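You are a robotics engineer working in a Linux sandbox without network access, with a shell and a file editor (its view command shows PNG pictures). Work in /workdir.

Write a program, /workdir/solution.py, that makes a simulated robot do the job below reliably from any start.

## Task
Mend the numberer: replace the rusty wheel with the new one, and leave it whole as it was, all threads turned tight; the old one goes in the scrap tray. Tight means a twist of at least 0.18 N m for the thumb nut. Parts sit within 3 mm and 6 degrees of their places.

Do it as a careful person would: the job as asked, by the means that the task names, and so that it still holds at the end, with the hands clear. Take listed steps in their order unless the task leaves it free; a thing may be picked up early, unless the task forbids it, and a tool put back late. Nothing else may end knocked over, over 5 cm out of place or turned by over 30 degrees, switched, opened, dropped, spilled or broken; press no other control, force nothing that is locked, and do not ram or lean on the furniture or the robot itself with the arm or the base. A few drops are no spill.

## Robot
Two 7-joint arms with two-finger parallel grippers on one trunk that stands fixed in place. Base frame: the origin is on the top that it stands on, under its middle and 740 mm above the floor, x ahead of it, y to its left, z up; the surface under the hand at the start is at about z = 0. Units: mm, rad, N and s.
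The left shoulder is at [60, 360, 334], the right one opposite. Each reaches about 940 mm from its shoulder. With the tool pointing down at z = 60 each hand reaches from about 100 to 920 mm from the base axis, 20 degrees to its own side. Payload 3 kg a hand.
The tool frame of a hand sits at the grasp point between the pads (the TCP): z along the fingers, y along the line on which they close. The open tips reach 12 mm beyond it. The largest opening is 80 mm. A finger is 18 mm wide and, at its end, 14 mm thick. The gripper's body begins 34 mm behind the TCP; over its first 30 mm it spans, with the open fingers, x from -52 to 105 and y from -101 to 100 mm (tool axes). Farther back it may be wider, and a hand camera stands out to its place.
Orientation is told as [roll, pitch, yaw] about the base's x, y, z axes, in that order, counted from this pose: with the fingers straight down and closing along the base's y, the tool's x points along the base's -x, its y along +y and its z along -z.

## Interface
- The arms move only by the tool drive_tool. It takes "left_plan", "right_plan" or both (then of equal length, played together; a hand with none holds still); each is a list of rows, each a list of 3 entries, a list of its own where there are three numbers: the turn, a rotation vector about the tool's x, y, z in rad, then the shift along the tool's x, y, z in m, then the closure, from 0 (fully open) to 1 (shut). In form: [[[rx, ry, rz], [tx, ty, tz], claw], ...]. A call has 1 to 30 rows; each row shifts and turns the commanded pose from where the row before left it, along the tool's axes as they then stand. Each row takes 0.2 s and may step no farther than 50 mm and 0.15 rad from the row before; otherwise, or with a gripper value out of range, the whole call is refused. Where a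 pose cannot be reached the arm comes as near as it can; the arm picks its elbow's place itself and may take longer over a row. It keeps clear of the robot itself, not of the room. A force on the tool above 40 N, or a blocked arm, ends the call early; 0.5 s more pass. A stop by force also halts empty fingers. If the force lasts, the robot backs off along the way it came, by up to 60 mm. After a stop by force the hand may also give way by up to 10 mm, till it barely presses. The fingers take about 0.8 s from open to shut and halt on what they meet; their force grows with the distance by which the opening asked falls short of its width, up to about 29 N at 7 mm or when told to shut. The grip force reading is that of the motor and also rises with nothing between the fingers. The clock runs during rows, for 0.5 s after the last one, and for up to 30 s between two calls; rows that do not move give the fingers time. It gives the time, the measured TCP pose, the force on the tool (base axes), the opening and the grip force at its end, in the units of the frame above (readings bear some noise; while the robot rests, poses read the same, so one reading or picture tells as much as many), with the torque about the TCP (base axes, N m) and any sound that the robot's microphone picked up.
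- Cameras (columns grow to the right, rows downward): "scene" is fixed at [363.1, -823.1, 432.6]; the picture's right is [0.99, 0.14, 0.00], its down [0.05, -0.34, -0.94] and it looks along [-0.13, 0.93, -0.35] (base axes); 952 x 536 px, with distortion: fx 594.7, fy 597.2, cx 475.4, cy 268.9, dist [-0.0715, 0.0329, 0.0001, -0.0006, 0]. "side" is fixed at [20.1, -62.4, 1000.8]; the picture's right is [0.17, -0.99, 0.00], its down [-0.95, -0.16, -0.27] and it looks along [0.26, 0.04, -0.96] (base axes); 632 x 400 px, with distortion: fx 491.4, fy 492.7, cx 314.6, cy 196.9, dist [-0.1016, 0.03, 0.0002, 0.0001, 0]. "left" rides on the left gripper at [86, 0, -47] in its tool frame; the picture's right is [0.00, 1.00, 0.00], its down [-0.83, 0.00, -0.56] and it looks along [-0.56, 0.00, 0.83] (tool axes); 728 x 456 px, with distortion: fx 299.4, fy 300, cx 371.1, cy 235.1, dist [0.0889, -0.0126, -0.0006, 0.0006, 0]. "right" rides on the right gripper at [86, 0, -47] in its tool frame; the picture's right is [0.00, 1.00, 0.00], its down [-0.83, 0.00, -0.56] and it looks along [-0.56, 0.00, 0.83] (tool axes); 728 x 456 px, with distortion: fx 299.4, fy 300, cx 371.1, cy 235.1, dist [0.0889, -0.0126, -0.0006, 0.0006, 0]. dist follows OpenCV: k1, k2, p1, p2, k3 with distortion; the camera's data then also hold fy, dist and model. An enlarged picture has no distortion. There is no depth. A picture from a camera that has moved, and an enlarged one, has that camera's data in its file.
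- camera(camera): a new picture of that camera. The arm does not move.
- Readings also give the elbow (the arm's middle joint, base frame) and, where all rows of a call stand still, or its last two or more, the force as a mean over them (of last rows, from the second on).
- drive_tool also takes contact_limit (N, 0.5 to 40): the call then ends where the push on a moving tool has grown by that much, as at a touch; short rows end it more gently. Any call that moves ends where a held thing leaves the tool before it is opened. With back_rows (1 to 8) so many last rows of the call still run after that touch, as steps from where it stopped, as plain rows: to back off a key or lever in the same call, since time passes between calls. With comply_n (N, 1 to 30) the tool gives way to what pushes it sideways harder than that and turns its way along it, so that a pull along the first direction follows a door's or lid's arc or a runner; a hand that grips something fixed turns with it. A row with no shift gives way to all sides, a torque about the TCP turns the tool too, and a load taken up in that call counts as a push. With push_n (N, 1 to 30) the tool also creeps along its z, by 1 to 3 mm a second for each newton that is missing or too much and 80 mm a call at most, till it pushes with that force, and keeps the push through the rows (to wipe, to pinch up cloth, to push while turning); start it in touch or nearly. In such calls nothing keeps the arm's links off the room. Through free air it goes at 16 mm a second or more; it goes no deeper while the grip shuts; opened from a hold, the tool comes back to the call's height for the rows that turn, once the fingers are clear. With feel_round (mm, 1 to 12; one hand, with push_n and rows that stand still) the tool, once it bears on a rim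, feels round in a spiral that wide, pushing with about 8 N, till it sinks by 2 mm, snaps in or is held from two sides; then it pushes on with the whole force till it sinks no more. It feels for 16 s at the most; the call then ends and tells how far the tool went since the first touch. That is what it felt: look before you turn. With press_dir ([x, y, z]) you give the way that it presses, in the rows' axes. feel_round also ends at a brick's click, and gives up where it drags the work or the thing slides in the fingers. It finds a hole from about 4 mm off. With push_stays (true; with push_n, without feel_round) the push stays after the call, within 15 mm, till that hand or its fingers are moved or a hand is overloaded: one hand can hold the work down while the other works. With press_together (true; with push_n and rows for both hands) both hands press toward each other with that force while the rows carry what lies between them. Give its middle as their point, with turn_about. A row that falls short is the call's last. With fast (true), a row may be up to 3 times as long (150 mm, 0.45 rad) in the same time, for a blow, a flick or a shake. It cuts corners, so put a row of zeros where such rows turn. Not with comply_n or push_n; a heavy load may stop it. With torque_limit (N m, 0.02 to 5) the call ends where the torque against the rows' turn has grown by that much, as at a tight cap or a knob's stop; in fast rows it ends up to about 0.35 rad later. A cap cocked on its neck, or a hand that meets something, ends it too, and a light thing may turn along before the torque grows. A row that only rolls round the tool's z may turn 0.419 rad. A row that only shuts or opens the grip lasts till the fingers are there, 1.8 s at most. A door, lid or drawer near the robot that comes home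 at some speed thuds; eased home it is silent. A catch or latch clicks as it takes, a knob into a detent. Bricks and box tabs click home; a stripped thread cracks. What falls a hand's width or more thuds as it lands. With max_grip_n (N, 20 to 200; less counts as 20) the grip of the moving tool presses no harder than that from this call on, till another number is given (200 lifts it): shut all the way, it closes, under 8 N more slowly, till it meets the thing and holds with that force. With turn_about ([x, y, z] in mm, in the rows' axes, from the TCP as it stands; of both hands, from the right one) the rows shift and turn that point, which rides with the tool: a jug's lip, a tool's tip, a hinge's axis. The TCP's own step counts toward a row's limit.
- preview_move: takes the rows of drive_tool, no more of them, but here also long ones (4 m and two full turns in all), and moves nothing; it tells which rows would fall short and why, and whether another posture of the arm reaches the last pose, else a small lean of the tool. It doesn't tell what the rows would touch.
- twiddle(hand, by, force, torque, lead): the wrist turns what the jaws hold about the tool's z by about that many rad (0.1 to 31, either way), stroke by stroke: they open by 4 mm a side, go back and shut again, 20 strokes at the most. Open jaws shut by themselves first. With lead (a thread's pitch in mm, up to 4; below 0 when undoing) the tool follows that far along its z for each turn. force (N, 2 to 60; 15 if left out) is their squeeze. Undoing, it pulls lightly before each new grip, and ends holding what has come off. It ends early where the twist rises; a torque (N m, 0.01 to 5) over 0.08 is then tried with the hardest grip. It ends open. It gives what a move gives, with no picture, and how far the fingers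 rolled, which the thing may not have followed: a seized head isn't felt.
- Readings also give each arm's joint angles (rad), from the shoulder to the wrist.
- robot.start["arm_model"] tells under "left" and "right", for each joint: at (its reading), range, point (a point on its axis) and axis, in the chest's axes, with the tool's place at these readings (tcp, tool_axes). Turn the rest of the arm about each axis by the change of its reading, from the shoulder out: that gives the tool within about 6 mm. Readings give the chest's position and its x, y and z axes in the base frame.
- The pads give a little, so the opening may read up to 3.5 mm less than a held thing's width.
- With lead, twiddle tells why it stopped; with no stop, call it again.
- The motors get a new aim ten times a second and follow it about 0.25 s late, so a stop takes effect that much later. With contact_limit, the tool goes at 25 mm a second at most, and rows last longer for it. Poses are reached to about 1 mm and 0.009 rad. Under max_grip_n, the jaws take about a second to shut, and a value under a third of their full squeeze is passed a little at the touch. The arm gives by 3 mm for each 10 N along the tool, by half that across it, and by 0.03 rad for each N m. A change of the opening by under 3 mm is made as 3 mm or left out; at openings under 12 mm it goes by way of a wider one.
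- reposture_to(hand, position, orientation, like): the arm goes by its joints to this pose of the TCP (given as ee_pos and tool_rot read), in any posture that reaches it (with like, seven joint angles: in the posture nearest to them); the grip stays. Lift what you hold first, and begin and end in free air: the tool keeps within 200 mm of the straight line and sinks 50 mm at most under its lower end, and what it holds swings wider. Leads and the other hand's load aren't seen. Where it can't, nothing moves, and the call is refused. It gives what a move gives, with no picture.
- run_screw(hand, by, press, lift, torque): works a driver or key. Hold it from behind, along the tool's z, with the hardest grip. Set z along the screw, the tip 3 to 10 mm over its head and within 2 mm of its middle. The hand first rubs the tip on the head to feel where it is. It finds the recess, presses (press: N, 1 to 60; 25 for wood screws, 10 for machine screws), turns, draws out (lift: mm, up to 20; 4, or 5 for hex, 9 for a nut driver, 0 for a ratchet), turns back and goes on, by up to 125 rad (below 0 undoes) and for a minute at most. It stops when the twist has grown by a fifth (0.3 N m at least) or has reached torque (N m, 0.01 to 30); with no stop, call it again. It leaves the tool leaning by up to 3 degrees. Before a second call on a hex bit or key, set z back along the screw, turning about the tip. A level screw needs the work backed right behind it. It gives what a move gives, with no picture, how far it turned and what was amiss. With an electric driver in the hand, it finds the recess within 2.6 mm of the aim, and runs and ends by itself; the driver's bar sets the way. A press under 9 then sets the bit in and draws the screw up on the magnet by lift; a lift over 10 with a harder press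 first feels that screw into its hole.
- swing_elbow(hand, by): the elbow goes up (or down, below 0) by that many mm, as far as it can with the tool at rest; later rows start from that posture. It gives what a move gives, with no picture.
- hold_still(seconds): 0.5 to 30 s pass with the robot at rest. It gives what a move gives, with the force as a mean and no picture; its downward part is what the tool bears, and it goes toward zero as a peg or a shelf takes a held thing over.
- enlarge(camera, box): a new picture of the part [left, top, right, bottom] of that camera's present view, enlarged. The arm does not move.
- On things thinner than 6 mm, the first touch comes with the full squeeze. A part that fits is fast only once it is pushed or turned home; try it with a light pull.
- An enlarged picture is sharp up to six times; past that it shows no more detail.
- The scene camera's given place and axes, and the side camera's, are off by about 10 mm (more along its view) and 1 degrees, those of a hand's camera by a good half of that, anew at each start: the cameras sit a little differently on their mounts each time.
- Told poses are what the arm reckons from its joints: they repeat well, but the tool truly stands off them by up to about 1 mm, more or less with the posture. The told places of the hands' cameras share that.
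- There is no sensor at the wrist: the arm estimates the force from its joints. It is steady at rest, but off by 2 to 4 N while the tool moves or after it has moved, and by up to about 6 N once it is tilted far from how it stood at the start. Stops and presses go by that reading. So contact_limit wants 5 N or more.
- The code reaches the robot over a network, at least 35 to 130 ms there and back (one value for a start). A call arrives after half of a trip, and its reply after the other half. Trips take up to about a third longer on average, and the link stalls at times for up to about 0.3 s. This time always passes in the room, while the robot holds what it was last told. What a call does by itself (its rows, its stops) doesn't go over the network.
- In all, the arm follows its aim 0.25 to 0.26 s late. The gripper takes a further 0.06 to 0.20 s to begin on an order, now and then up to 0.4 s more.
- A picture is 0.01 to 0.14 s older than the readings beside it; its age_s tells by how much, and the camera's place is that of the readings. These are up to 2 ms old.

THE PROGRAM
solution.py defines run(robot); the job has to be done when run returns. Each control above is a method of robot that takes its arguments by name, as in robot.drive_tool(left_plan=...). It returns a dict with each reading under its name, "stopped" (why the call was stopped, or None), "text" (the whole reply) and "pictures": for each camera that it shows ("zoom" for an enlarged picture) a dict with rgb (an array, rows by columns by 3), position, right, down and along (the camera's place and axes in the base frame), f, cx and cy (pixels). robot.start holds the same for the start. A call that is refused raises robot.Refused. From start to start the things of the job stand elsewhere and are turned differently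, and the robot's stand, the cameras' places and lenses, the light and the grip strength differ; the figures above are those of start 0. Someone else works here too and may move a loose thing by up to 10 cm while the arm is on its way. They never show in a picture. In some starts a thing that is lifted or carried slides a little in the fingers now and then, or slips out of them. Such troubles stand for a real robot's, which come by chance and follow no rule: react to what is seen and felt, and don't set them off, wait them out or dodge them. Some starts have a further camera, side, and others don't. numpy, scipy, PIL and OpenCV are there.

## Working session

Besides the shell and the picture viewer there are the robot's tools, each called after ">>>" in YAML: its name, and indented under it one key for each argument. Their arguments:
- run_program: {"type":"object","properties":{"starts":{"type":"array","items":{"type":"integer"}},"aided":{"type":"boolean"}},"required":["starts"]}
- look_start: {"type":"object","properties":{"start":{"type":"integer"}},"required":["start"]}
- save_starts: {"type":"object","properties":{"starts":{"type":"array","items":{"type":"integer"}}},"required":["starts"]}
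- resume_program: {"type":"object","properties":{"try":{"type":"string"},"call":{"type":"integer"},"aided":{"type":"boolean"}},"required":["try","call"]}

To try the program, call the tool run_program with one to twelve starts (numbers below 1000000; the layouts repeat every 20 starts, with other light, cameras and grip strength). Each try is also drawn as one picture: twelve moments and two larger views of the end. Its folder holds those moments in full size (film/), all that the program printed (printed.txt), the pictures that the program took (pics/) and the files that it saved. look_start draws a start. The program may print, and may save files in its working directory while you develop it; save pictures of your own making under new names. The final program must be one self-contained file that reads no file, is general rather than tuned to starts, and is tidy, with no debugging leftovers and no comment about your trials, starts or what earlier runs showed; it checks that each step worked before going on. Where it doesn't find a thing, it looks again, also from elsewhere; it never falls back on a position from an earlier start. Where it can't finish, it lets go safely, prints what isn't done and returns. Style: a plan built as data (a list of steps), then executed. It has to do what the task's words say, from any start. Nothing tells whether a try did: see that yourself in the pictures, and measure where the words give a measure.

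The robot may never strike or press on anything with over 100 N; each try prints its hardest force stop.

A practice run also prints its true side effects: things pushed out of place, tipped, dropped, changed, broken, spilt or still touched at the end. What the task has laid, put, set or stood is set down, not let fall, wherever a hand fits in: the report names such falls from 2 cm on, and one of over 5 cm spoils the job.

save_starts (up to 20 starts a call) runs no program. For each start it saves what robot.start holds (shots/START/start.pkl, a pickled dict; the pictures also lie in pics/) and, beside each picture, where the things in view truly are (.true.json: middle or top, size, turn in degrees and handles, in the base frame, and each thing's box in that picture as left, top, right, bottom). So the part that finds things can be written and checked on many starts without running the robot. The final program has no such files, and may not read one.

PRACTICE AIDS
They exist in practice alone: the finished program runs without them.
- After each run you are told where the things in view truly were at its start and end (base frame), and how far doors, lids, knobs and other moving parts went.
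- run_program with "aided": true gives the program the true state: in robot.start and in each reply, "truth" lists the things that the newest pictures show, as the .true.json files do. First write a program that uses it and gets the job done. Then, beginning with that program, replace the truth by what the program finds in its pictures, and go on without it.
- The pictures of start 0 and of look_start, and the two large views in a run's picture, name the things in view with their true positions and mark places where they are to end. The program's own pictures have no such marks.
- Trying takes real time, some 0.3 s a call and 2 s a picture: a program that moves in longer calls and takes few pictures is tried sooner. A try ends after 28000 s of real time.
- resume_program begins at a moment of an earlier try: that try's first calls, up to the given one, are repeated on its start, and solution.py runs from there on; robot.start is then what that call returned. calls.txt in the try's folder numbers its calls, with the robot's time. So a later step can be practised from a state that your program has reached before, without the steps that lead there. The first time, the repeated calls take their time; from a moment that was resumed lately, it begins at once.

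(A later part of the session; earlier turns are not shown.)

```bash
cd /workdir/dev; cat src/d_eyes.py
```

```text
# ---------------------------------------------------------------- digits

def arc(y, radius, start=0, end=360, tall=1.0):
    angles = np.radians(np.linspace(start, end, 18))
    return list(zip(radius * np.cos(angles), y + tall * radius * np.sin(angles)))


def drawn(stroke):
    """A digit's stroke (mm) as a picture with 4 pixels to the mm."""
    picture = np.zeros((96, 56), np.uint8)
    cv2.polylines(picture, [np.rint(np.multiply(stroke, 8) + (27.5, 47.5)).astype(np.int32)], False, 255, 11)
    return cv2.GaussianBlur(cv2.resize(picture.astype(np.float32), (28, 48), interpolation=cv2.INTER_AREA), (0, 0), 1)


NINE = arc(1.9, 2.55, -20, 340) + [(0.9, -2.6), (-1.7, -4.8)]
DIGITS = [drawn(stroke) for stroke in (
    arc(0, 2.5, tall=1.75),
    [(-1.7, 2.7), (0.2, 4.7), (0.2, -4.5)],
    arc(2.3, 2.35, 170, -40) + [(-2.6, -4.5), (2.6, -4.5)],
    arc(2.25, 2.2, 150, -90) + arc(-2.2, 2.45, 90, -155),
    [(1.2, -4.5), (1.2, 4.7), (-2.8, -1.8), (2.6, -1.8)],
    [(2.2, 4.2), (-1.9, 4.2)] + arc(-2, 2.55, 135, -150),
    np.negative(NINE),
    [(-2.5, 4.4), (2.5, 4.4), (-0.8, -4.5)],
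    arc(2.3, 2.1, -90, 270) + arc(-2.15, 2.45, 90, 450),
    NINE)]
FACE = np.stack(np.meshgrid(23.0, np.arange(-6.625, 6.7, 0.25), np.arange(0.525, 8.3, 0.25)), -1)[:, 0]


def facing_flats(view, place, others):
    """The flats of a wheel that show well: number, how squarely they are seen, and their picture."""
    for k in range(10):
        points = carry(place, carry(pose(yaw=k * FLAT), FACE))
        sight = view.eye - points.mean((0, 1))
        square = sight @ matrix(chain(place, pose(yaw=k * FLAT)))[:3, 0] / np.linalg.norm(sight)
        if square > 0.42 and view.shows(points[4::9, 4::8].reshape(-1, 3), others).all():
            yield k, square, view.colours(points)


def digit_shift(flats):
    """By how many digits the flats' print is ahead of their numbers, or None if that is unclear."""
    scores, weight = np.zeros(10), 1e-6
    for k, square, picture in flats:
        grey = np.sqrt(picture.mean(-1)).astype(np.float32)
        scores += square * np.roll([cv2.matchTemplate(grey, d, cv2.TM_CCOEFF_NORMED).max() for d in DIGITS], -k)
        weight += square
    second, best = np.sort(scores)[-2:] / weight
    return int(scores.argmax()) if best > 0.4 and best > second + 0.1 else None


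def rustiness(colours):
    red, _, blue = np.median(colours.reshape(-1, 3), 0)
    return math.log((red + 2) / (blue + 2))


# ---------------------------------------------------------------- finding things

LEVEL = (4, 4, 0.4, 0.003, 0.003, 0.2)           # how far a fit may change a pose
UPRIGHT = (4, 4, 4, 0.003, 0.003, 0.2)
SEATED = (1.5, 1.5, 1.5, 0.003, 0.003, 0.2)
FREE = (4, 4, 4, 0.1, 0.1, 0.2)
TIPPED = (4, 4, 4, 0.2, 0.2, 0.2)
SLIGHT_TURNS = np.arange(-4, 5) * 0.04
TIPS = [(roll, 0) for roll in (0.3, 0.6, 1.0, math.pi / 2, 2.1, 2.5, 2.85)] + [(0, 0.25), (0, 0.5)]
MOUNT_SPREAD = (6, 6, 6, 10, 10, 10)


def crossings(a, b):
    """The points that both views show, placed where their rays cross."""
    sift = cv2.SIFT_create(contrastThreshold=0.02)
    (keys_a, marks_a), (keys_b, marks_b) = (
        sift.detectAndCompute(cv2.cvtColor(view.rgb, cv2.COLOR_RGB2GRAY), None) for view in (a, b))
    pairs = cv2.BFMatcher(crossCheck=True).match(marks_a, marks_b)
    u, v = a.rays([keys_a[p.queryIdx].pt for p in pairs]), b.rays([keys_b[p.trainIdx].pt for p in pairs])
    normal = np.cross(u, v)
    size = np.linalg.norm(normal, axis=1) + 1e-9
    depth = (np.cross(b.eye - a.eye, v) * normal).sum(1) / size ** 2
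    return (a.eye + u * depth[:, None])[(np.abs(normal @ (b.eye - a.eye)) < 4 * size) & (depth > 150)]


def is_red(view):
    return view.rgb[..., 0] > 1.7 * view.rgb[..., 1] + 8


class Eyes:
    """Finds things with the camera on the hand."""

    def __init__(self, hand, room):
        self.hand, self.room = hand, room
        self.mount, self.rust_limit = np.zeros(6), None
        picture = hand.robot.start["pictures"][hand.side]
        self.lens, self.bulge = View(picture, hand.pose, hand.width, self.mount), picture["dist"][0]

    def view(self, point=None, half=0.0):
        """A new picture: all of it, or enlarged to reach half (mm) from the point."""
        lens = self.lens
        middle = reach = lens.size / 2
        if point is not None:
            twin = carry(chain(lens.hand_pose, inverse(self.hand.pose)), point)
            flat = (lens.project(twin, self.mount) - lens.centre) / lens.f
            reach = reach * np.clip(half * lens.scale(twin) / reach[1], 0.17, 1)
            middle = np.clip(lens.centre + lens.f * flat * (1 + self.bulge * flat @ flat), reach, lens.size - reach)
        box = [int(v) for v in (*(middle - reach), *(middle + reach))]
        picture = self.hand.robot.enlarge(camera=self.hand.side, box=box)["pictures"]["zoom"]
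        return View(picture, self.hand.pose, self.hand.width, self.mount)

    def covers(self, without=(), margin=0.0):
        """All that can stand between the camera and a thing."""
        boxes, load = self.room.boxes(without), self.hand.load
        if load and load not in without:
            boxes.append((chain(self.hand.pose, load.held), load.kind.low, load.kind.high))
        return [([block(low, high, margin)], place) for place, low, high in boxes]

    def find_leaflet(self, a, b):
        """The leaflet's box, from the print that lies on a slope; its unseen ends count in full."""
        a.mount = b.mount = self.mount
        points = crossings(a, b)
        points = points[(points[:, 2] > 15) & (points[:, 2] < 290)]
        page = points[:0]
        for yaw in np.arange(-1.3, 1.3, 0.015):
            foot = points @ [math.cos(yaw), math.sin(yaw), -1 / math.tan(LEAFLET_SLOPE)]
            page = max([page, *(points[np.abs(foot - f) < 4] for f in foot)], key=len)
        if len(page) < 20:
            return None
        normal = np.linalg.svd(page - page.mean(0), full_matrices=False)[2][2]
        turn = pose(yaw=math.atan(normal[1] / normal[0]))
        ahead, across, up = carry(inverse(turn), page).T
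        foot = np.median(ahead - up / math.tan(LEAFLET_SLOPE))
        (length, width), (right, left) = LEAFLET_SIZE, np.sort(across)[[1, -2]]
        return (chain(turn, pose(foot, lean=-LEAFLET_SLOPE)), (-8, left - width, -400), (length, right + width, 0))

    def find_numberer(self, view):
        covers, ring = self.covers(), np.c_[polygon(9, 12), np.zeros(12)]
        for peak in view.peaks(view.busy * ~is_red(view), 100, self.covers(margin=20))[:3]:
            close = self.view(peak[:3], 120)
            place, _ = close.match(NUMBERER_SHAPE, [chain(peak + pose(yaw=yaw), pose(-17))
                                                    for yaw in np.arange(0, TURN, 0.12)], 35, LEVEL, covers)
            for guess in (place, chain(place, pose(38, yaw=math.pi))):
                place, share = close.match(NUMBERER_SHAPE, [guess], 30, LEVEL, covers)
                nut, bridge = (np.median(close.colours(carry(place, ring + at))[:, 0])
                               for at in ((0, 0, NUT_SEAT + 16), (POST, 0, NUT_SEAT)))
                if share > SURE and nut < 0.8 * bridge:
                    return at_height(place, 0) * [1, 1, 1, 0, 0, 1]
        return None

    def find_tray(self, view):
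        covers, red = self.covers(["tray"]), is_red(view)
        for peak in view.peaks(red, 100, covers)[:1]:
            guesses = [peak + pose(yaw=yaw) for yaw in np.arange(0, math.pi, 0.1)]
            place, share = view.silhouette(red).match(TRAY_SHAPE, guesses, 35, UPRIGHT, covers)
            if share > SURE and view.shows(carry(place, TRAY_SHAPE[0].points)).mean() > 0.7:
                return at_height(place, 0)
        return None

    def calibrate(self, views):
        """Fit the camera's mount and the numberer's place to views of it from all round."""
        rough, middle = self.room.numberer, (21, 0, NUT_SEAT)
        tower = [block((-25, -25, STACK_FOOT), (25, 25, 117)), block((0, -15, BRIDGE_SEAT), (60, 15, NUT_SEAT))]
        spread = np.r_[MOUNT_SPREAD, 10, 10, 0.5, 0.05, [0.25] * 3 * len(views)]

        def sightings(x):
            for view, wobble in zip(views, x[10:].reshape(-1, 3)):
                view.mount, numberer = x[:6], rough + pose(*(x[6:9] + wobble), yaw=x[9])
                nut = (NUT.shape, raised(numberer, NUT_SEAT))
                yield view, x[:6], BRIDGE.shape, raised(numberer, BRIDGE_SEAT), [nut]
                yield view, x[:6], *nut, []
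                yield view, x[:6], BASE_SHAPE, numberer, [(tower, numberer)]

        def slides(x):
            return [view.slide(shape, place, 36, others)
                    for view, _, shape, place, others in sightings(x) if shape is BRIDGE.shape]

        def misses(y, first, seen):
            point = carry(rough + pose(*y[6:]), middle)
            return np.concatenate([(y - first) / spread[:8]] + [
                (view.project(point, y[:6]) - pixel) / (0.7 * view.scale(point)) for view, pixel in zip(views, seen)])

        x = np.zeros(len(spread))
        along = np.eye(len(x))[2]
        for _ in range(2):
            x = max((x + z * along for z in range(-30, 31, 6)), key=lambda x: sum(score for score, _ in slides(x)))
            seen = [view.project(carry(at_height(slid, 0), middle)) for view, (_, slid) in zip(views, slides(x))]
            x[:8] = least_squares(misses, x[:8], loss="soft_l1", args=(x[:8].copy(), seen)).x
        x = settle(x, spread, sightings, (14, 10, 7, 5, 3, 3))
        shares = [view.agreement(*rest).mean() for view, _, *rest in sightings(x) if rest[0] is BRIDGE.shape]
        if min(shares) < 0.45 or np.mean(shares) < SURE:
            return None
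        self.mount = x[:6]
        return at_height(rough + pose(*x[6:8], yaw=x[9]), 0)

    def read_stack(self, views, wheels):
        """Note which of the wheels is rusty and how their digits stand."""
        covers = self.covers(wheels)
        flats = [[flat for view in views for flat in facing_flats(view, wheel.pose, covers)] for wheel in wheels]
        if not all(flats):
            return False
        rust = [rustiness(np.array([picture for _, _, picture in seen])) for seen in flats]
        shift = digit_shift(sum(flats, []))
        second, most = sorted(rust)[-2:]
        if shift is None or most < second + 0.2:
            return False
        self.rust_limit = (most + second) / 2
        for wheel, level in zip(wheels, rust):
            wheel.rusty = level > self.rust_limit
            wheel.seat[5] -= shift * FLAT
        return True

    def close_up(self, part, place, margin):
        return self.view(carry(place, part.kind.middle), 0.4 * (part.kind.high[0] - part.kind.low[0]) + margin + 21)

    def can_be(self, view, part, place):
        """Whether the thing in that place has the part's colour, and is not known to be another part."""
        kind = part.kind
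        if any(apart(carry(p.pose, p.kind.middle), carry(place, kind.middle)) < 20
               for p in self.room.parts if p.state == "loose" and p is not part):
            return False
        ring = np.c_[polygon(19 if kind is WHEEL else 12, 20), np.zeros(20)] + kind.middle
        rust = rustiness(view.colours(carry(place, ring)))
        if kind is BRIDGE:           # its brass can glare white, but only from close by
            return rust > 0.45 or view.eye[2] < 330
        return (rust > self.rust_limit) == part.rusty

    def fit(self, view, part, place, turns, radius, spread):
        """The part's pose near that place, turned by any of the turns, and how surely it is there."""
        kind, covers, overturned = part.kind, self.covers([part], -0.5), part.overturned
        guesses = [part.turned(place, turn) for turn in (turns if kind is not NUT else [0])]
        place, share = view.match(part.shape, guesses, radius, spread, covers)
        if place[2] < STACK_FOOT - 5 and kind is BRIDGE:         # only its holes tell its ends apart
            for _ in range(2):
                other_way = view.match(kind.shape, [part.turned(place, math.pi)], 3, spread, covers)
                place, share = max((place, share), other_way, key=lambda fit: fit[1])
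        elif place[2] < STACK_FOOT - 5:
            other_way = view.match(kind.lying(not overturned), guesses, radius, spread, covers)
            if other_way[1] > share + 0.04:
                (place, share), overturned = other_way, not overturned
        share *= self.can_be(view, part, place)
        if share > kind.sure:
            part.overturned = overturned
        return place, share

    def fit_tipped(self, view, part, place, radius):
        """The pose of a part that leans on something or stands on its edge, and how surely it is there."""
        kind, covers = part.kind, self.covers([part], -0.5)
        points, middle = np.vstack([solid.points for solid in kind.shape]), carry(place, kind.middle)

        def shows_face(p):           # seen edge on, a part would match any straight line
            sight = carry(inverse(p), view.eye)
            return abs(sight[2]) > 0.2 * np.linalg.norm(sight)

        fits = []
        for roll, lean in TIPS:
            guess = chain(pose(roll=roll, lean=lean), pose(*-kind.middle, yaw=FLAT / 2 * (kind is WHEEL)))
            height = place[2] - carry(guess, points)[:, 2].min()
            guesses = [chain(pose(*middle[:2], height, yaw=yaw), guess) for yaw in np.arange(0, TURN, 0.15)]
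            guesses = list(filter(shows_face, guesses))
            if guesses:
                fits.append(view.match(kind.shape, guesses, radius, TIPPED, covers))
        fits = [(p, share) for p, share in fits
                if shows_face(p) and carry(p, points)[:, 2].min() > place[2] - 5 and self.can_be(view, part, p)]
        return max(fits, key=lambda fit: fit[1], default=(place, 0.0))

    def sight(self, part, place, radius, turns=SLIGHT_TURNS):
        """The pose of a part that lies loose near that place, level or tipped; or None."""
        view = self.close_up(part, place, radius)
        level, share = self.fit(view, part, place, turns, radius, LEVEL)
        if share < 0.8:
            tipped, tipped_share = self.fit_tipped(view, part, place, radius + 15)
            if tipped_share > max(share, SURE) + 0.1 and not is_level(tipped):
                part.overturned = False
                return tipped
        return at_height(level, place[2]) if share > part.kind.sure else None

    def at_home(self, part):
        """The pose of a part that has just been put on the spindle, or None."""
        home = self.room.home(part)
        place, share = self.fit(self.close_up(part, home, 3), part, home, SLIGHT_TURNS, 3, SEATED)
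        return place if share > part.kind.sure else None

    def on_spindle(self, part):
        """The pose of a part that has dropped back onto the spindle, or None."""
        home = self.room.home(part)
        levels = {WHEEL: (home[2], BRIDGE_SEAT - 1), BRIDGE: (home[2], 103), NUT: (home[2], THREAD_START)}[part.kind]
        view = self.close_up(part, at_height(home, levels[1]), 12)
        fits = [self.fit(view, part, at_height(home, z), part.kind.yaws, 4, FREE) for z in levels]
        fits = [(share, place) for place, share in fits
                if share > part.kind.sure and apart(place, home) < 5 and place[2] > home[2] - 4]
        return max(fits, key=lambda fit: fit[0])[1] if fits else None

    def search(self, part, view):
        """Look closely at all that the view shows on the table, then on and by the base and in the tray."""
        room, kind = self.room, part.kind
        places = [(peak, 25) for peak in view.peaks(view.busy, 30, self.covers(margin=6))[:6]]
        places += [(chain(room.numberer, pose(18, z=BASE_TOP)), 60), (raised(room.tray, TRAY_FLOOR), 60)]
        places += [(chain(room.numberer, pose(18, y)), 45) for y in (-65, 65)]
        sightings = (self.sight(part, chain(middle, pose(-kind.middle[0])), radius, kind.yaws)
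                     for middle, radius in places)
        return next((seen for seen in sightings if seen is not None), None)

    def in_hand(self, part):
        """See how the part sits in the fingers now, and read its digits if they are unknown."""
        hand, kind, shape = self.hand, part.kind, part.shape
        expected = chain(hand.pose, part.held)
        view = self.view(carry(expected, kind.middle), 46)
        ahead, _, up = carry(part.held, kind.middle) - carry(inverse(hand.pose), view.eye)
        ray = pose(lean=math.atan2(-up, ahead))

        def held(x):
            return chain(pose(*carry(ray, x[:3]), lean=x[3]), part.held)

        slid = chain(inverse(hand.pose), view.slide(shape, expected, 8, up=matrix(expected)[:3, 2])[1])
        across = carry(inverse(ray), (slid - part.held)[:3])[2]
        spread = (0.1, 0.3, 3, 0.005) if kind is NUT else (3, 0.5, 3, 0.06)     # the pads hide the nut's width
        x = settle((0, 0, across, 0), spread, lambda x: [(view, self.mount, shape, chain(hand.pose, held(x)), ())],
                   (14, 10, 7, 5, 3, 3))
        place = chain(hand.pose, held(x))
        agreement = view.agreement(shape, place)
        if agreement.sum() <= kind.sure * len(agreement):
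            return False
        part.held = held(x)
        shift = digit_shift(facing_flats(view, place, ())) if part.unread and not part.overturned else None
        if shift is not None:
            part.held, part.unread = chain(part.held, pose(yaw=-shift * FLAT)), False
        return True
```

```bash
cd /workdir/dev; sed -n 1,340p src/e_job.py
```

```text
# ---------------------------------------------------------------- finding a way

HANDOVER = pose(365, 20, 280, roll=-math.pi / 2, lean=-0.9)     # of the left hand
RESTS = {"left": pose(480, 280, 540), "right": pose(360, -450, 550)}
ROUGH_HAND = hand_points(WHEEL.opening)
KEEP_CLEAR = 22                      # the robot lets its hands come no closer to itself


class Mover(Hand):
    """A hand that finds its way through the room."""

    def __init__(self, robot, side, room):
        super().__init__(robot, side)
        outward = 1 if side == "left" else -1
        self.room = room
        self.mid_yaw = -1.7 * outward                # the middle of the wrist's range
        self.neutral = pose(350, 0, 330, lean=0.3, yaw=-0.8 * outward)
        self.rest = RESTS[side]
        self.other_hand = carry(RESTS["right" if side == "left" else "left"], [(0, 0, 60), (0, 0, 160), (0, 0, 260)])
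        self.other_shoulder = self.arm.points[0] * [1, -1, 1] + [(0, 70, 0), (0, -70, 0), (0, 0, -100), (0, 0, -200)]

    def at(self, place, grip):
        """The hand's pose for a grip, or any other pose, that is given in the frame of a place."""
        return chain(place, grip, self.mid_yaw)

    def in_reach(self, way, margin=0.0):
        """Whether the arm can take all the poses, clear of the room and of the robot."""
        for p in way:
            joints = self.arm.posture(p, margin)
            if joints is None or any((np.abs(p - bar) < [35, 35, 35, 0.3, 0.3, 0.3]).all() for bar in self.barred):
                return False
            forearm = np.linspace(*self.arm.links(joints)[0][3:5], 7)
            if (self.room.clearance(forearm).min() < 80
                    or np.linalg.norm(self.other_shoulder - forearm[-1], axis=1).min() < 195
                    or np.linalg.norm(self.other_hand - carry(p, (0, 0, 240)), axis=1).min() < 185):
                return False
        body = np.vstack([carry(p, ROUGH_HAND) for p in way])
        return body[:, 0].min() > 160 or all(box_distance(*box, body).min() > KEEP_CLEAR for box in ROBOT)

    def route(self, goal, need):
        """The poses of a level way from above or below the hand to above or below the goal, or None.

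        Close to the robot, the climb to that way may have to slant forward, out from under a shoulder.
        """
        start, body = self.aim, hand_points(self.width, self.load)

        def room(*corners):
            return self.room.room_along(between(corners[0], corners, 15, 0.12), body)

        if not self.in_reach([goal], 0.08) or room(goal) < need:
            return None
        margins = [min(14, room(end) - 2) for end in (start, goal)]
        heights = sorted({start[2], goal[2], 70, 110, 150, 200, 260, 330, 400},
                         key=lambda z: (round(abs(z - start[2]) + abs(z - goal[2])), z if self.load else -z))
        slants = (0, 0.8) if min(start[0], goal[0]) < 240 else (0,)
        for slant, z in itertools.product(slants, (z for z in heights if z >= min(start[2], goal[2]))):
            a, b = (at_height(p, z) + pose(slant * np.clip(z - p[2], 0, 200) * (p[0] < 240)) for p in (start, goal))
            if (room(start, a) > margins[0] and room(b, goal) > margins[1]
                    and (z == start[2] or self.in_reach(between(start, [a], 60, 1)))
                    and self.in_reach(between(b, [goal], 60, 1))):
                for corners in ([b], [np.r_[at_height(self.neutral, z)[:5], (a[5] + b[5]) / 2], b]):
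                    way = between(a, corners, 80, 0.4)
                    if room(a, *corners) > np.clip(margins[1], 9, 14) and self.in_reach(way):
                        return [a, *way]
        return None

    def climb(self, goal):
        """Go up or down in a straight line; high above the table joint by joint, lest the elbow swing out."""
        start, first, last = self.aim, max(self.aim[2], 200), max(goal[2], 200)
        if abs(last - first) > 60:
            slope = (goal - start) / (goal[2] - start[2])
            self.move(start + slope * (first - start[2]))
            self.glide(start + slope * (last - start[2]))
        self.move(goal)

    def visits(self, goals, need=20):
        """Go to each of the goals that can be reached, and that leave the hand that much room."""
        for goal in goals:
            way = self.route(goal, need)
            if way is not None:
                self.climb(way[0])
                for p in way[1:]:
                    self.reposture(p)
                self.climb(goal)
                yield goal

    def travel(self, *goals, need=2):
        """Go to the first of the goals that can be reached."""
        if next(self.visits(goals, need), None) is None:
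            self.barred.clear()
            raise Setback("there is no clear way for the hand")

    def stands_over(self, place):
        """Poses, best first, in which the camera is above that place and the fingers are beside it."""
        lean = max(0.55, inverse(self.load.held)[4] if self.load else 0)
        stands = itertools.product((130, 100, 72), (170, 240), (-1.5, -1.9, -1.1, -2.3, -0.7, -0.3, -2.7, 0.1))
        return [self.at(pose(*place[:2], yaw=yaw), pose(x, 0, z, lean=lean)) for x, z, yaw in stands]

    def retire(self):
        """Go out of the other hand's way; from the handover, open and draw back first."""
        if np.linalg.norm(self.aim[:3] - HANDOVER[:3]) < 45:
            self.jaws(WHEEL.opening)
            self.move(chain(self.aim, pose(z=50), self.aim[5]), step=12)
        if tilt(self.aim) > 1:
            self.glide(self.rest)
        elif apart(self.aim, self.rest) > 5:
            self.travel(self.rest)

    def open_grips(self, part, place, grips, need, lift=140):
        """Those of the grips, roomiest first, in which the arm can lift the part from that place."""
        body, options = hand_points(part.kind.opening), []
        for grip in grips:
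            way = [raised(self.at(place, grip), dz) for dz in (0, 10, 25, 50, 90, 140)]
            room = self.room.room_along(way, body, [part], place[2])
            if room > need and self.in_reach([way[0], raised(way[0], lift)], 0.15):
                options.append((3 * abs(way[0][5] - self.mid_yaw) + 12 * abs(grip[4]) - 3 * min(room, 15), grip))
        return [grip for _, grip in sorted(options, key=lambda option: option[0])]

    def close_on(self, part, grip):
        self.move(self.at(chain(part.pose, pose(z=35)), grip), step=20)
        if self.touch(self.at(part.pose, grip), 8) > 2.5:
            raise Blocked(f"the fingers met something above the {part.name}")
        if abs(self.jaws(0) - part.kind.width) > 2:
            raise Setback(f"the fingers did not close on the {part.name}")
        part.held = inverse(grip)
        part.held[[0, 2]] = chain(inverse(self.pose), part.pose)[[0, 2]]
        part.state, self.load = "held", part

    def unload(self):
        """Count the held part as lost until it has been seen again."""
        part, self.load = self.load, None
        part.pose, part.state = chain(self.pose, part.held), "lost"

    def let_go(self, opening):
        self.unload()
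        self.jaws(opening)
        self.move(raised(self.aim, 35), step=12)

    def set_down(self, place, doubt):
        """Lay the held part on the table, which it may meet sooner than expected by doubt (mm)."""
        goal = self.at(place, inverse(self.load.held))
        self.travel(raised(goal, 45))
        self.move(raised(goal, doubt + 14), step=15)
        if self.lower(goal[2] - 4, 6) > goal[2] + doubt:
            raise Blocked(f"something lies under the {self.load.name}")
        self.let_go(self.load.kind.opening)


# ---------------------------------------------------------------- the job

TIGHT = 0.3                          # N m asked of the wrist, well over the 0.18 needed
LOOKOUTS = [pose(400, 70, 400, lean=0.4), pose(400, -70, 400, lean=0.4),
            pose(340, -200, 400, lean=0.55), pose(480, -60, 400, lean=0.6),
            pose(480, 90, 400, lean=0.6), pose(340, 180, 400, lean=0.55), pose(250, 0, 400, lean=0.5)]
ROUND_THE_NUMBERER = [pose(z=240, lean=0.6), pose(z=145), pose(-45, 0, 130, lean=-0.2),
                      pose(0, 45, 130, lean=-0.2, yaw=-1.57), pose(z=145, yaw=-1.57), pose(z=145, yaw=-3.14),
                      pose(z=200, lean=0.3, yaw=-3.6), pose(z=150, lean=LEAN, yaw=-2.2)]
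PARKING = np.array([(x, y, 5.0) for x in range(160, 600, 25) for y in range(-350, 401, 25)])


class Job:
    """The steps of the job. Each goes on from the state that it finds, so it can be tried again."""

    def __init__(self, robot):
        self.wheels = [Part(f"wheel {k + 1}", WHEEL, pose(z=STACK_FOOT + k * WHEEL_HEIGHT, yaw=math.pi))
                       for k in range(WHEEL_COUNT)]
        self.bridge = Part("bridge", BRIDGE, pose(z=BRIDGE_SEAT))
        self.nut = Part("thumb nut", NUT, pose(z=NUT_SEAT))
        self.spare = Part("new wheel", WHEEL, None, "lost")
        self.room = Room([*self.wheels, self.bridge, self.nut, self.spare])
        self.hand, self.helper = Mover(robot, "left", self.room), Mover(robot, "right", self.room)
        self.eyes = Eyes(self.hand, self.room)
        self.overview = None
        self.retakes = 0
        self.setbacks = (Setback, robot.Refused, ValueError, cv2.error)      # the last two: a useless picture

    # ---- taking and leaving

    def free_place(self, holder):
        """Where to lay a held part: with room round it, and so that a good grip can take it again."""
        room, part = self.room, holder.load
        kind, now = part.kind, inverse(part.held)
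        gaps = room.clearance(PARKING) - apart(kind.high, kind.middle)
        shoulders = [hand.arm.points[0] for hand in (self.hand, self.helper)]
        costs = [apart(point, room.numberer) - 0.8 * min(gap, 80) + 2 * max(210 - point[0], 0)
                 + 2 * sum(max(330 - apart(point, shoulder), 0) for shoulder in shoulders)
                 + 3 * max(point[1] - 100, 0) * (holder is self.helper) for point, gap in zip(PARKING, gaps)]
        options = sorted((cost + 25 * abs(turn), gap, *point[:2], turn)
                         for point, gap, cost in zip(PARKING, gaps, costs) for turn in FLAT * np.arange(-4, 6))
        for then, (least_gap, need) in itertools.product((part.good_grips, kind.grips), ((35, 15), (10, 6))):
            for _, _, x, y, turn in (option for option in options if option[1] > least_gap):
                place = chain(pose(x, y, yaw=room.home(part)[5] + turn), pose(-kind.middle[0]))
                if (holder.open_grips(part, place, [now], need) and self.hand.open_grips(part, place, then, need)
                        and holder.route(raised(holder.at(place, now), 45), 2) is not None):
                    return place
        raise GiveUp("there is no free place on the table")

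    def confirm(self, part, place):
        seen = self.eyes.sight(part, place, 10)
        if seen is None:
            part.state = "lost"
            raise Setback(f"the {part.name} is not where it was")
        part.pose, part.state = seen, "loose"

    def way_out(self, part):
        """Where shut fingers, on top of a tipped or hemmed-in part, begin and end dragging it into the open."""
        hand, kind = self.hand, part.kind
        outline, body = np.vstack([solid.points for solid in part.shape]), hand_points(0)
        heights, axis = carry(part.pose, outline)[:, 2], matrix(part.pose)[:, 2]
        middle = pose(*carry(part.pose, kind.middle)[:2], heights.min(), yaw=part.pose[5])
        flat, excess = chain(middle, pose(-kind.middle[0])), max(np.ptp(heights) - kind.high[2], 0)

        def room(way, points=body, floor=kind.high[2] - 0.5):
            return self.room.room_along(way, points, [part], flat[2] + floor)

        hemmed = min(room([flat], outline, 0), 4) - 1
        touches = [hand.at(middle, grip(k * TURN / 12, lean, z=kind.high[2] + excess - 1))
                   for lean in LEANS for k in range(12)]
        touches = [p for p in touches
                   if room([p, raised(p, 25), raised(p, 60)]) > 3 and hand.in_reach([p, raised(p, 60)], 0.1)]
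        touches = list(itertools.islice((p for p in touches if hand.route(raised(p, 40), 2)), 24))
        ways = sorted(polygon(1, 16), key=lambda way: -abs(way @ axis[:2]))      # across its axis, it would roll
        for need, length, way in itertools.product((8, 3), (15, 30, 45, 60, 100), ways):
            shift = pose(*length * way)
            if length > excess and room(between(flat, [flat + shift], 8, 1), outline, 0) > hemmed:
                drags = ((p, raised(p + shift, -excess)) for p in touches)
                drag = next(((a, b) for a, b in drags
                             if room(between(a, [b], 8, 1)) > 3 and hand.in_reach([b], 0.1)), None)
                if drag is not None and hand.open_grips(part, flat + shift, kind.grips, need, 50):
                    return drag
        return None

    def drag_clear(self, part):
        """Drag a part into the open, and tell whether there was a way to do so."""
        hand = self.hand
        hand.jaws(0)
        way = self.way_out(part)
        if way is None:
            return False
        start, end = way
        hand.travel(raised(start, 40))
        hand.move(raised(start, 15))
        hand.lower(end[2] - 4)
        part.state = "lost"
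        hand.press(between(hand.aim, [hand.aim, at_height(end, hand.aim[2])], 5, 1))
        hand.rise(start[2] + 50)
        self.locate(part)
        return True

    def choose_grip(self, part, need):
        """Open the hand for a loose part and choose a grip with that much room, a good one if possible; or None."""
        hand = self.hand
        hand.jaws(part.kind.opening)
        choices = (grip for grips, lift in ((part.good_grips, 140), (part.kind.grips, 140), (part.kind.grips, 50))
                   for grip in hand.open_grips(part, part.pose, grips, need, lift)
                   if hand.route(raised(hand.at(part.pose, grip), 35), need))
        return next(choices, None) if is_level(part.pose) else None

    def pick(self, part):
        """Pick up a loose part, if need be after dragging it clear."""
        hand = self.hand
        for _ in range(3):
            chosen = self.choose_grip(part, 3)
            if chosen is not None or not self.drag_clear(part):
                break
        chosen = self.choose_grip(part, -3) if chosen is None else chosen
        if chosen is None:
            part.state = "lost"
            raise Setback(f"there is no room to take the {part.name}")
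        hand.travel(raised(hand.at(part.pose, chosen), 35), need=-3)
        self.confirm(part, part.pose)
        if not is_level(part.pose):
            raise Setback(f"the {part.name} lies tipped")
        hand.close_on(part, chosen)
        hand.move(raised(hand.aim, 40), step=12)

    def lift_off(self, part):
        hand, grip = self.hand, part.kind.seat_grips[0]
        hover = at_height(hand.at(part.pose, grip), 150)
        hand.jaws(part.kind.opening)
        hand.travel(hover)
        hand.close_on(part, grip)
        if part.kind is NUT:
            part.state, hand.load = "askew", None
            if "come off" not in self.twirl(-31, lead=-PITCH):
                raise Setback("the thumb nut has not come off")
            part.state, hand.load, hand.opening = "held", part, 0
            hand.move(raised(hand.aim, 15), step=5)
            self.unwind(hover)
        else:
            hand.move(raised(hand.aim, STUD_TIP + 4 - part.pose[2]), step=8)
            hand.move(raised(hand.aim, 22))

    def twirl(self, by, **options):
        """Turn the nut until the wrist tells of a stop."""
        stops = (self.hand.twiddle(by=by, force=20, **options) for _ in range(6))
        return next((stop for stop in stops if stop), "")

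    def unwind(self, goal):
        """After turning the nut, lift the hand and bring the arm back to the goal's posture."""
        self.hand.move(at_height(self.hand.aim, 200))
        self.hand.reposture(at_height(goal, 200))

    def take(self, part):
        if part.state in ("seated", "askew"):
            self.lift_off(part)
        elif part.state == "loose":
            self.pick(part)

    def park(self, part):
        doubt = 6 if self.eyes.in_hand(part) else 26
        place = self.free_place(self.hand)
        self.hand.set_down(place, doubt)
        self.confirm(part, place)

    def turn_over(self, part):
        """Pass the held part to the right hand, which takes it from below and lays it down."""
        hand, helper, kind = self.hand, self.helper, part.kind
        hand.travel(HANDOVER)
        self.eyes.in_hand(part)
        grip, across = kind.grips[0], inverse(part.held)[5] + (math.pi / 2 if kind is NUT else 2 * FLAT)
        part.pose = chain(chain(hand.pose, part.held), pose(z=kind.high[2], roll=math.pi, yaw=across + grip[5]))
        helper.jaws(kind.opening)
        helper.travel(helper.at(chain(part.pose, pose(z=60)), grip))
        helper.close_on(part, grip)
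        part.overturned, hand.load = False, None
        part.held = chain(pose(lean=-0.5), part.held)    # to be laid down tipped, or the arm would be too cramped
        self.relieve_helper()
        self.locate(part)

    def relieve_helper(self):
        """Have the right hand lay down what it holds and go out of the way."""
        if self.helper.load:
            self.hand.retire()
            self.helper.set_down(self.free_place(self.helper), 20)
        self.helper.retire()

    def note_on_spindle(self, part, seen):
        """Record a part that has been seen on the spindle, at home or not."""
        home = self.room.home(part)
```

```bash
cd /workdir/dev; sed -n 340,640p src/e_job.py; cat t83.py; cat src/z_log.py src/y_gap.py src/y_flip.py src/y_tip.py src/y_drop.py
```

```text
        home = self.room.home(part)
        turn = {WHEEL: wrap(seen[5] - home[5], FLAT), BRIDGE: wrap(seen[5] - home[5]), NUT: 0.0}[part.kind]
        if abs(seen[2] - home[2]) < 2.5 and abs(turn) < 0.1 and not part.unread:
            part.state, part.pose = "seated", home
        else:
            part.state, part.pose = "askew", np.r_[seen[:3], 0, 0, home[5] + turn]

    def slip_on(self, part, seat):
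        """Lower the held part over the spindle to its seat, feeling for the way where it rests."""
        hand = self.hand
        goal = hand.at(seat, inverse(part.held))
        tip = raised(goal, STUD_TIP - seat[2])
        hand.reposture(raised(tip, 24))
        hand.move(raised(tip, 5), step=10)
        play = 1.6 if part.kind is NUT else 6
        for _ in range(6):
            if hand.lower(goal[2] - 2, 8) < goal[2] + play or hand.feel(3) < goal[2] + play:
                return hand.pose[2] > goal[2] - 1.8 or hand.lower(goal[2] - 6, 8) > goal[2] - 5
            if apart(hand.aim, goal) > 4:
                hand.move(raised(hand.aim, 3), at_height(goal, hand.aim[2] + 3), step=4)
        return False

    # ---- the steps

    def clear_view(self):
        for hand, goal in ((self.helper, self.helper.rest), (self.hand, LOOKOUTS[0])):
            hand.move(at_height(hand.aim, 410))
            hand.reposture(hand.aim)
            hand.glide(goal)

    def survey(self):
        room, views = self.room, []
        for _ in self.hand.visits(LOOKOUTS):
            room.place_numberer(None)
            views.append(self.eyes.view())
            if room.leaflet is None and len(views) > 1:
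                self.overview = views[-2:]
                room.leaflet = self.eyes.find_leaflet(*self.overview)
            if room.leaflet is not None or len(views) > 3:
                place = self.eyes.find_numberer(views[-1])
                if place is not None:
                    room.place_numberer(place)
                    return
        raise Setback("the numberer is not in sight")

    def inspect(self):
        room, hand, eyes = self.room, self.hand, self.eyes
        if room.numberer is None:
            self.survey()
        views = [eyes.view(carry(room.numberer, (20, 0, 75)), 66)
                 for _ in hand.visits([hand.at(room.numberer, p) for p in ROUND_THE_NUMBERER])]
        place = eyes.calibrate(views) if len(views) > 4 else None
        if place is None:
            self.survey()
            raise Setback("the numberer could not be measured")
        room.place_numberer(place)
        room.leaflet = eyes.find_leaflet(*self.overview) or room.leaflet
        if not eyes.read_stack(views, self.wheels):
            raise Setback("the wheels could not be told apart")
        room.place_numberer(place)
        self.spare.seat = next(wheel.seat for wheel in self.wheels if wheel.rusty)

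    def look_round(self):
        """Views from the lookouts, nearest first. The tray's place is noted from each that shows it."""
        for _ in self.hand.visits(sorted(LOOKOUTS, key=lambda p: apart(p, self.hand.aim))):
            view = self.eyes.view()
            tray = self.eyes.find_tray(view)
            self.room.tray = self.room.tray if tray is None else tray
            yield view

    def locate_tray(self):
        if not any(self.room.tray is not None for _ in self.look_round()):
            raise Setback("the scrap tray is not in sight")

    def locate(self, part):
        """Find a lost part again, on the spindle or wherever else it lies."""
        if part.state != "lost":
            return
        room, hand, eyes = self.room, self.hand, self.eyes
        part.unread = part.kind is WHEEL and not part.rusty
        if part.pose is not None and part.pose[2] > STACK_FOOT - 5:
            hand.travel(hand.at(room.numberer, pose(z=165, lean=0.5, yaw=-0.6)))
            seen = eyes.on_spindle(part)
            if seen is not None:
                return self.note_on_spindle(part, seen)
        if not hand.load:
            hand.jaws(80)
        for view in self.look_round():
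            seen = eyes.search(part, view)
            if seen is not None:
                part.pose, part.state = seen, "loose"
                return
        raise Setback(f"the {part.name} is not in sight")

    def lay_aside(self, part):
        self.locate(part)
        if part.state != "loose":
            self.take(part)
            self.park(part)

    def in_tray(self, part):
        x, y, z = carry(inverse(self.room.tray), carry(part.pose, part.kind.middle))
        return part.state == "loose" and abs(x) < 52 and abs(y) < 45 and z < 32

    def sight_tray(self):
        """Look at the tray until it is seen to stand where it was last seen."""
        room = self.room
        for _ in itertools.islice(self.hand.visits(self.hand.stands_over(room.tray), 25), 8):
            before, seen = room.tray, self.eyes.find_tray(self.eyes.view())
            if seen is not None:
                room.tray = seen
                if apart(seen, before) < 8 and abs(wrap(seen[5] - before[5], math.pi)) < 0.12:
                    return
        raise Setback("the scrap tray is not in sight")

    def tray_pose(self, part):
        """The hand's pose for standing the held wheel on the tray's floor, tipped a little if it must be."""
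        room, body = self.room, hand_points(54)
        rim = carry(part.held, np.c_[polygon(24, 20), np.zeros(20)])
        yaws = sorted(np.arange(-3, 1, 0.25), key=lambda yaw: abs(yaw - self.hand.aim[5]))
        for need, y, x, tip, yaw in itertools.product((12, 7), (0, -12, 12), (0, -22, 22), (0, 0.15, 0.3, -0.25), yaws):
            goal = pose(lean=inverse(part.held)[4] - tip, yaw=yaw)
            points = carry(goal, rim)
            goal[:3] = carry(room.tray, (x, y, TRAY_FLOOR)) - [*points[:, :2].mean(0), points[:, 2].min()]
            if (room.room_along([raised(goal, dz) for dz in (8, 15, 30, 55)], body) > need
                    and self.hand.in_reach([goal, raised(goal, 60)], 0.2)):
                return goal
        raise Setback("the scrap tray is out of reach")

    def scrap(self, part):
        """Set the wheel down in the tray. If it has fallen in, try twice to take it up and do so after all."""
        self.locate(part)
        self.retakes += self.in_tray(part)
        if not self.in_tray(part) or self.retakes <= 2:
            self.take(part)
            self.lay_in_tray(part)
        part.state = "scrapped"

    def lay_in_tray(self, part):
        hand = self.hand
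        self.sight_tray()
        self.eyes.in_hand(part)
        goal = self.tray_pose(part)
        hand.travel(raised(goal, 40))
        if hand.lower(goal[2] - 4, 6) > goal[2] + 6:
            raise Setback("the wheel met the tray's rim")
        hand.let_go(54)
        self.confirm(part, np.r_[part.pose[:2], TRAY_FLOOR, 0, 0, part.pose[5]])
        self.sight_tray()
        if not self.in_tray(part):
            raise Setback("the rusty wheel lies outside the tray")

    def ready_for_seat(self, part):
        """Whether the part is held the right way round for its seat."""
        now = matrix(inverse(part.held))
        return not part.unread and not part.overturned and any(
            Rotation.from_matrix(now[:3, :3].T @ matrix(grip)[:3, :3]).magnitude() < 0.1
            and np.linalg.norm(now[:3, 3] - grip[:3]) < 5 for grip in part.kind.seat_grips)

    def seat_of(self, part):
        home = self.room.home(part)
        return np.r_[home[:2], THREAD_START, 0, 0, home[5] + part.held[5]] if part.kind is NUT else home

    def fit(self, part):
        hand = self.hand
        self.locate(part)
        if part.state == "seated":
            return
        for _ in range(5):
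            self.take(part)
            if part.overturned and tilt(part.held) < 0.1:
                self.turn_over(part)
                continue
            if self.ready_for_seat(part):
                hand.travel(hand.at(at_height(self.seat_of(part), STUD_TIP + 24), inverse(part.held)))
                if self.eyes.in_hand(part) and self.ready_for_seat(part):
                    break
            self.park(part)
        else:
            raise Setback(f"the {part.name} could not be taken the right way round")
        hover = hand.aim
        if not self.slip_on(part, self.seat_of(part)):
            hand.move(at_height(hand.aim, hover[2]), step=8)
            self.park(part)
            raise Setback(f"the {part.name} did not go onto the spindle")
        if part.kind is NUT:
            part.state, part.pose, hand.load = "lost", self.room.home(part), None
            self.twirl(31, lead=PITCH, torque=0.1)
            hand.jaws(NUT.opening)
            self.unwind(hover)
        else:
            hand.let_go(part.kind.opening)
        hand.move(at_height(hand.aim, 150))
        seen = self.eyes.at_home(part)
        if seen is not None:
            self.note_on_spindle(part, seen)
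        if part.state != "seated":
            raise Setback(f"the {part.name} does not sit in its place")

    def tighten(self, nut):
        hand = self.hand
        self.fit(nut)
        goal = hand.at(nut.pose, NUT.seat_grips[0])
        hand.jaws(NUT.opening)
        hand.travel(raised(goal, 35))
        hand.move(raised(goal, 13))
        hand.lower(goal[2])
        stop = self.twirl(4, torque=TIGHT)
        hand.jaws(NUT.opening)
        self.unwind(goal)
        slipped_at = re.search(r"at about ([\d.]+) N m", stop)
        if "rose to the torque" not in stop and not (slipped_at and float(slipped_at[1]) > 0.22):
            raise Setback("the thumb nut is not tight yet")
        hand.travel(hand.neutral)

    # ---- carrying out a plan

    def back_off(self):
        """After a setback, bring the hands into free air."""
        for hand in (self.hand, self.helper):
            if hand.load and hand.width < hand.load.kind.width - 8:
                hand.unload()
        self.relieve_helper()
        hand = self.hand
        if not hand.load and hand.width < 40:
            hand.jaws(44)
        elif not hand.load and hand.opening < hand.width:
            hand.jaws(hand.width + 12)
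        if hand.aim[2] < 180:
            free = hand.in_reach(between(hand.aim, [at_height(hand.aim, 180)], 40, 1))
            hand.rise(180 if free else hand.aim[2] + 40)

    def take_stock(self):
        """See whether the loose parts still lie where they were left, and find those that do not."""
        for part in self.room.parts:
            if part.state == "loose":
                with contextlib.suppress(Setback):
                    self.hand.travel(*self.hand.stands_over(part.pose), need=25)
                    self.confirm(part, part.pose)
                self.locate(part)

    def attempt(self, step, *parts):
        troubles = []
        while len(troubles) < 12:
            try:
                if troubles:
                    self.back_off()
                    if isinstance(troubles[-1], Blocked) or len(troubles) % 4 == 0:
                        self.take_stock()
                if len(troubles) > 1:
                    self.hand.travel(at_height(self.hand.neutral, 200), self.hand.neutral)
                return step(*parts)
            except self.setbacks as trouble:
                troubles.append(trouble)
                print(f"Again, as {trouble}.")
        raise GiveUp(troubles[-1])

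    def carry_out(self, plan):
        for number, (_, step, *parts) in enumerate(plan):
            try:
                self.attempt(step, *parts)
            except GiveUp as trouble:
                print(f"Not done, as {trouble}:", "; ".join(words for words, *_ in plan[number:]))
                self.stand_down()
                return False
        return True

    def stand_down(self):
        """Put down what the hand holds, and move it clear as far as that is possible."""
        for step in (self.back_off, lambda: self.hand.load and self.park(self.hand.load), self.back_off):
            with contextlib.suppress(GiveUp, *self.setbacks):
                step()


def preparation(job):
    return [("clear the view", job.clear_view),
            ("find the numberer", job.survey),
            ("measure it and find its rusty wheel", job.inspect),
            ("find the scrap tray", job.locate_tray),
            ("find the new wheel, to begin the repair", job.locate, job.spare)]


def repair(job):
    level = next(k for k, wheel in enumerate(job.wheels) if wheel.rusty)
    above = [*job.wheels[level + 1:], job.bridge, job.nut]
    return [*((f"take off the {part.name}", job.lay_aside, part) for part in reversed(above)),
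            ("scrap the rusty wheel", job.scrap, job.wheels[level]),
            *((f"put on the {part.name}", job.fit, part) for part in (job.spare, *above)),
            ("tighten the thumb nut", job.tighten, job.nut)]


def run(robot):
    job = Job(robot)
    if job.carry_out(preparation(job)) and job.carry_out(repair(job)):
        print("Done: the numberer is mended and the rusty wheel lies in the scrap tray.")
from mock import *
import mock
job=Job(Robot); mock.W=World(job,LAY[12],np.random.default_rng(0),0); room=job.room; L=LAY[12]
room.place_numberer(L['N']); room.tray=L['tray']; room.leaflet=L['leaflet']
part=job.spare; part.state='loose'; H=job.hand; body=hand_points(0)
for x,y in ((117,-247),(107,-225),(64,-217),(119,-227),(208,-350),(168,-270),(150,-280),(80,-235),(45,-105),(100,100),(80,140),(160,260),(180,300)):
    part.pose=pose(x,y); out=[]
    for closed in (0,1):
      mock.ROUGH_HAND=body if closed else hand_points(58)
      for leans,n,off in ((LEANS,12,0),(LEANS,24,0),((.85,1.0,-.5,-.75),24,0),((.5,.66,.85,1.0,-.5,-.75),24,15)):
        c=0
        for lean in leans:
            for k in range(n):
                p=H.at(pose(x,y),grip(k*TURN/n,lean,z=11)); p=p+pose(*off*(np.array([x-60,y-np.sign(y)*360])/np.hypot(x-60,y-np.sign(y)*360)))
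                c+=room.room_along([p,raised(p,25),raised(p,60)],body,[part],11.5)>3 and H.in_reach([p,raised(p,40)],.1)
        out.append(c)
    print(x,y,out,flush=True)


# ---- dev logging
import pickle as _pk
np.set_printoptions(precision=2, suppress=True, linewidth=200)
_N = [0]
def dev_keep(tag, pic, hand, truth):
    d = {k: v for k, v in pic.items() if k != "rgb"}
    d.update(png=cv2.imencode(".png", pic["rgb"])[1], tag=tag, hand=hand.pose, width=hand.width, truth=truth, clock=hand.reply["clock"],
             held=None if hand.load is None else hand.load.held)
    _pk.dump(d, open("p%03d.pkl" % _N[0], "wb")); _N[0] += 1
_LOG = open("moves.txt", "w"); _OUT = open("out.txt", "w"); _print = print
def print(*a, **k):
    if "file" in k: return _print(*a, **k)
    _print(*a, file=_OUT, flush=True); _print("#", *a, file=_LOG, flush=True)
    if str(a[0]).startswith(("GIVE", "SLIP", "SETB", "DONE", "Not", "Done", "Again")): _print(*a)
def _logged(name):
    f = getattr(Hand, name)
    def g(self, *a, **k):
        try: return f(self, *a, **k)
        finally:
            r = self.reply; e = self.pose - self.aim; L = self.load
            tr = [(t["centre"], t["yaw"], t["tilt"]) for t in r.get("truth", []) if L and "centre" in t and np.linalg.norm(np.array(t["centre"]) - self.pose[:3]) < 25]
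            print(r["clock"], name + "R" * (self.side == "right"), list(k), self.aim, "err", e[:3], (e[3:] * 1000).round(), "F", r[self.side + "_ft_force"], "w", self.width, "E", np.round(r[self.side + "_elbow"]), "Q", np.array(self.reading("joint angles")), (r["stopped"] or "")[:150],
                  [(k2, v) for k2, v in r.items() if not k2.startswith(("left", "right", "chest", "truth", "text", "pictures", "stop", "clock", "arm_"))] or "", tr or "", file=_LOG, flush=True)
    setattr(Hand, name, g)
for _n in ("drive", "twiddle", "reposture"): _logged(_n)
if "Job" in globals():
    _view = Eyes.view; _TRUTH = [[]]
    def _v(self, point=None, half=0.0):
        R = self.hand.robot; e = R.enlarge
        class W:
            def __getattr__(s, k): return getattr(R, k)
            def enlarge(s, **k):
                r = e(**k); _TRUTH[0] = r.get("truth", []); return r
        self.hand.robot = W()
        try: v = _view(self, point, half)
        finally: self.hand.robot = R
        import sys; tag = sys._getframe(1).f_code.co_name
        if tag == "close_up": tag = sys._getframe(2).f_code.co_name
        if tag == "sight" and sys._getframe(3).f_code.co_name == "<genexpr>": tag = "search"
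        print("   pic", _N[0], tag); dev_keep(tag, {**v.picture, "mount": self.mount}, self.hand, _TRUTH[0]); return v
    Eyes.view = _v
    def _traced(cls, name):
        f = getattr(cls, name)
        def g(self, *a, **k):
            P = [x for x in a if isinstance(x, Part)]
            if cls is Job: print("STEP", name, *[(p.name, p.state, "unread" * p.unread) for p in P], self.hand.reply["clock"])
            h = P[0].held if P else None; r = f(self, *a, **k)
            if name == "in_hand": print("   in_hand", r, (P[0].held - h) * [1, 1, 1, 57, 57, 57], "unread" * P[0].unread)
            elif name == "calibrate": print("   calibrate", r, self.mount)
            elif name == "fit" and cls is Eyes: print("   fit", r[0], round(r[1], 2), "OVER" * P[0].overturned, "from", a[2][[0, 1, 2, 5]])
            elif cls is Eyes or r is not None: print("   ", name, r if name != "find_leaflet" else r and r[0])
            return r
        setattr(cls, name, g)
    for _n in "survey inspect locate lay_aside scrap fit tighten pick park lift_off drag_clear turn_over slip_on back_off twirl".split(): _traced(Job, _n)
    for _n in "find_leaflet find_numberer find_tray calibrate read_stack fit fit_tipped in_hand".split(): _traced(Eyes, _n)
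    _ds = digit_shift
    def digit_shift(flats):
        flats = list(flats); s, w = np.zeros(10), 1e-6
        for k, q, p in flats:
            s += q * np.roll([cv2.matchTemplate(np.sqrt(p.mean(-1)).astype(np.float32), d, cv2.TM_CCOEFF_NORMED).max() for d in DIGITS], -k); w += q
        print("   digits", len(flats), s.argmax(), np.sort(s)[-2:] / w); return _ds(flats)

def repair(job):
    h = job.hand; part = Part("ghost", WHEEL, None, "loose"); part.unread = True; job.room.parts.append(part)
    def probe(x, y):
        part.pose = pose(x, y, yaw=0.1 * (x + y)); t = h.reply["clock"]
        try:
            h.travel(*sorted(LOOKOUTS, key=lambda p: apart(p, part.pose)))
            g = job.choose_grip(part, 3); way = None
            if g is not None:
                goal = h.at(part.pose, g); h.travel(raised(goal, 35), need=-3); h.move(h.at(chain(part.pose, pose(z=35)), g), step=20)
                r = h.touch(goal, 8); h.move(raised(h.aim, 40), step=12)
            else:
                h.jaws(0); way = job.way_out(part)
                if way is None: return print("GIVE", x, y, "no plan")
                goal = way[0]; h.travel(raised(way[0], 40)); h.move(raised(way[0], 15)); r = h.touch(way[0], 8), h.touch(way[1], 8); h.rise(way[0][2] + 50)
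            print("GIVE", x, y, "drag" if way else "grip", goal[4:], np.round(r, 1))
            h.travel(h.neutral)
        except job.setbacks as e:
            print("GIVE", x, y, "FAILED", h.aim, str(e)[:260], (h.reply["stopped"] or "")[:200]); job.back_off(); h.barred.clear()
    return [("probe", probe, *p) for p in ((64, -187), (60, -140), (45, -180), (60, -100), (45, -105), (100, -220), (80, -180), (105, -60), (120, -20), (125, 30), (105, 70),
   (100, 100), (120, 140), (120, 180), (160, 220), (140, -220), (180, -260), (200, -300), (220, -340), (200, 260), (225, 320), (304, -365), (228, -305), (168, -227))]


def run(robot):
    job = Job(robot)
    def flip(part):
        part.unread = part.kind is WHEEL
        job.locate(part); job.take(part); job.turn_over(part)
    job.carry_out(preparation(job)); plan = repair(job)
    plan[4:4] = [("flip", flip, job.nut), ("flip", flip, job.wheels[3])]
    job.carry_out(plan) and print("Done")


def run(robot):
    job = Job(robot); h = job.hand
    done = set()
    def lean_on(part, frame, spots):
        if part not in done:
            done.add(part); job.take(part)
            goals = []
            for s in spots:
                c = carry(getattr(job.room, frame), s)
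                goals += [h.at(chain(pose(*c, yaw=a + getattr(job.room, frame)[5]), pose(-part.kind.middle[0])), inverse(part.held)) for a in (np.arange(0, TURN, .3) if part.kind is not BRIDGE else (1.57, -1.57, 1.2, -1.2))]
            goals = [g for g in goals if job.room.room_along([g], hand_points(58)) > 4 and h.in_reach([g], .1)]
            goals = sorted(goals, key=lambda g: abs(g[5] + 1.7))[:12]
            if not goals: print("Again: no lean place"); return job.park(part)
            h.travel(*(raised(g, 30) for g in goals)); h.move(raised(h.aim, -30)); h.let_go(58)
        job.locate(part); print("Again: tilt", part.name, part.pose); job.take(part); job.park(part)
    job.carry_out(preparation(job)); plan = repair(job)
    plan[4:4] = [("lean", lean_on, job.wheels[4], "numberer", [(x, y, 22) for x in (-15, 18, 50) for y in (-57, 57)]),
                 ("lean", lean_on, job.wheels[3], "tray", [(x, y, 36) for x in (-15, 18) for y in (-60, 60)]),
                 ("lean", lean_on, job.bridge, "numberer", [(x, y, 22) for x in (-15, 18, 50) for y in (-68, 68)]),
                 ("lean", lean_on, job.nut, "numberer", [(x, y, 22) for x in (-15, 18, 50) for y in (-56, 56)])]
    job.carry_out(plan[:8]) and print("Done")

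_lay = Job.lay_in_tray; _once = []
def _drop(self, part):
    if _once: return _lay(self, part)
    _once.append(1); h = self.hand; self.sight_tray()
    g = self.tray_pose(part); k = int(self.hand.reply["clock"] * 10) % 4
    g = raised(g, 90) + pose(*carry(pose(yaw=self.room.tray[5]), [(30, 16, 0), (-30, 16, 0), (0, -18, 0), (-32, -15, 0)][k]))
    h.travel(g, raised(self.tray_pose(part), 90)); h.unload(); h.jaws(60); raise Setback("emulated drop")
Job.lay_in_tray = _drop
```

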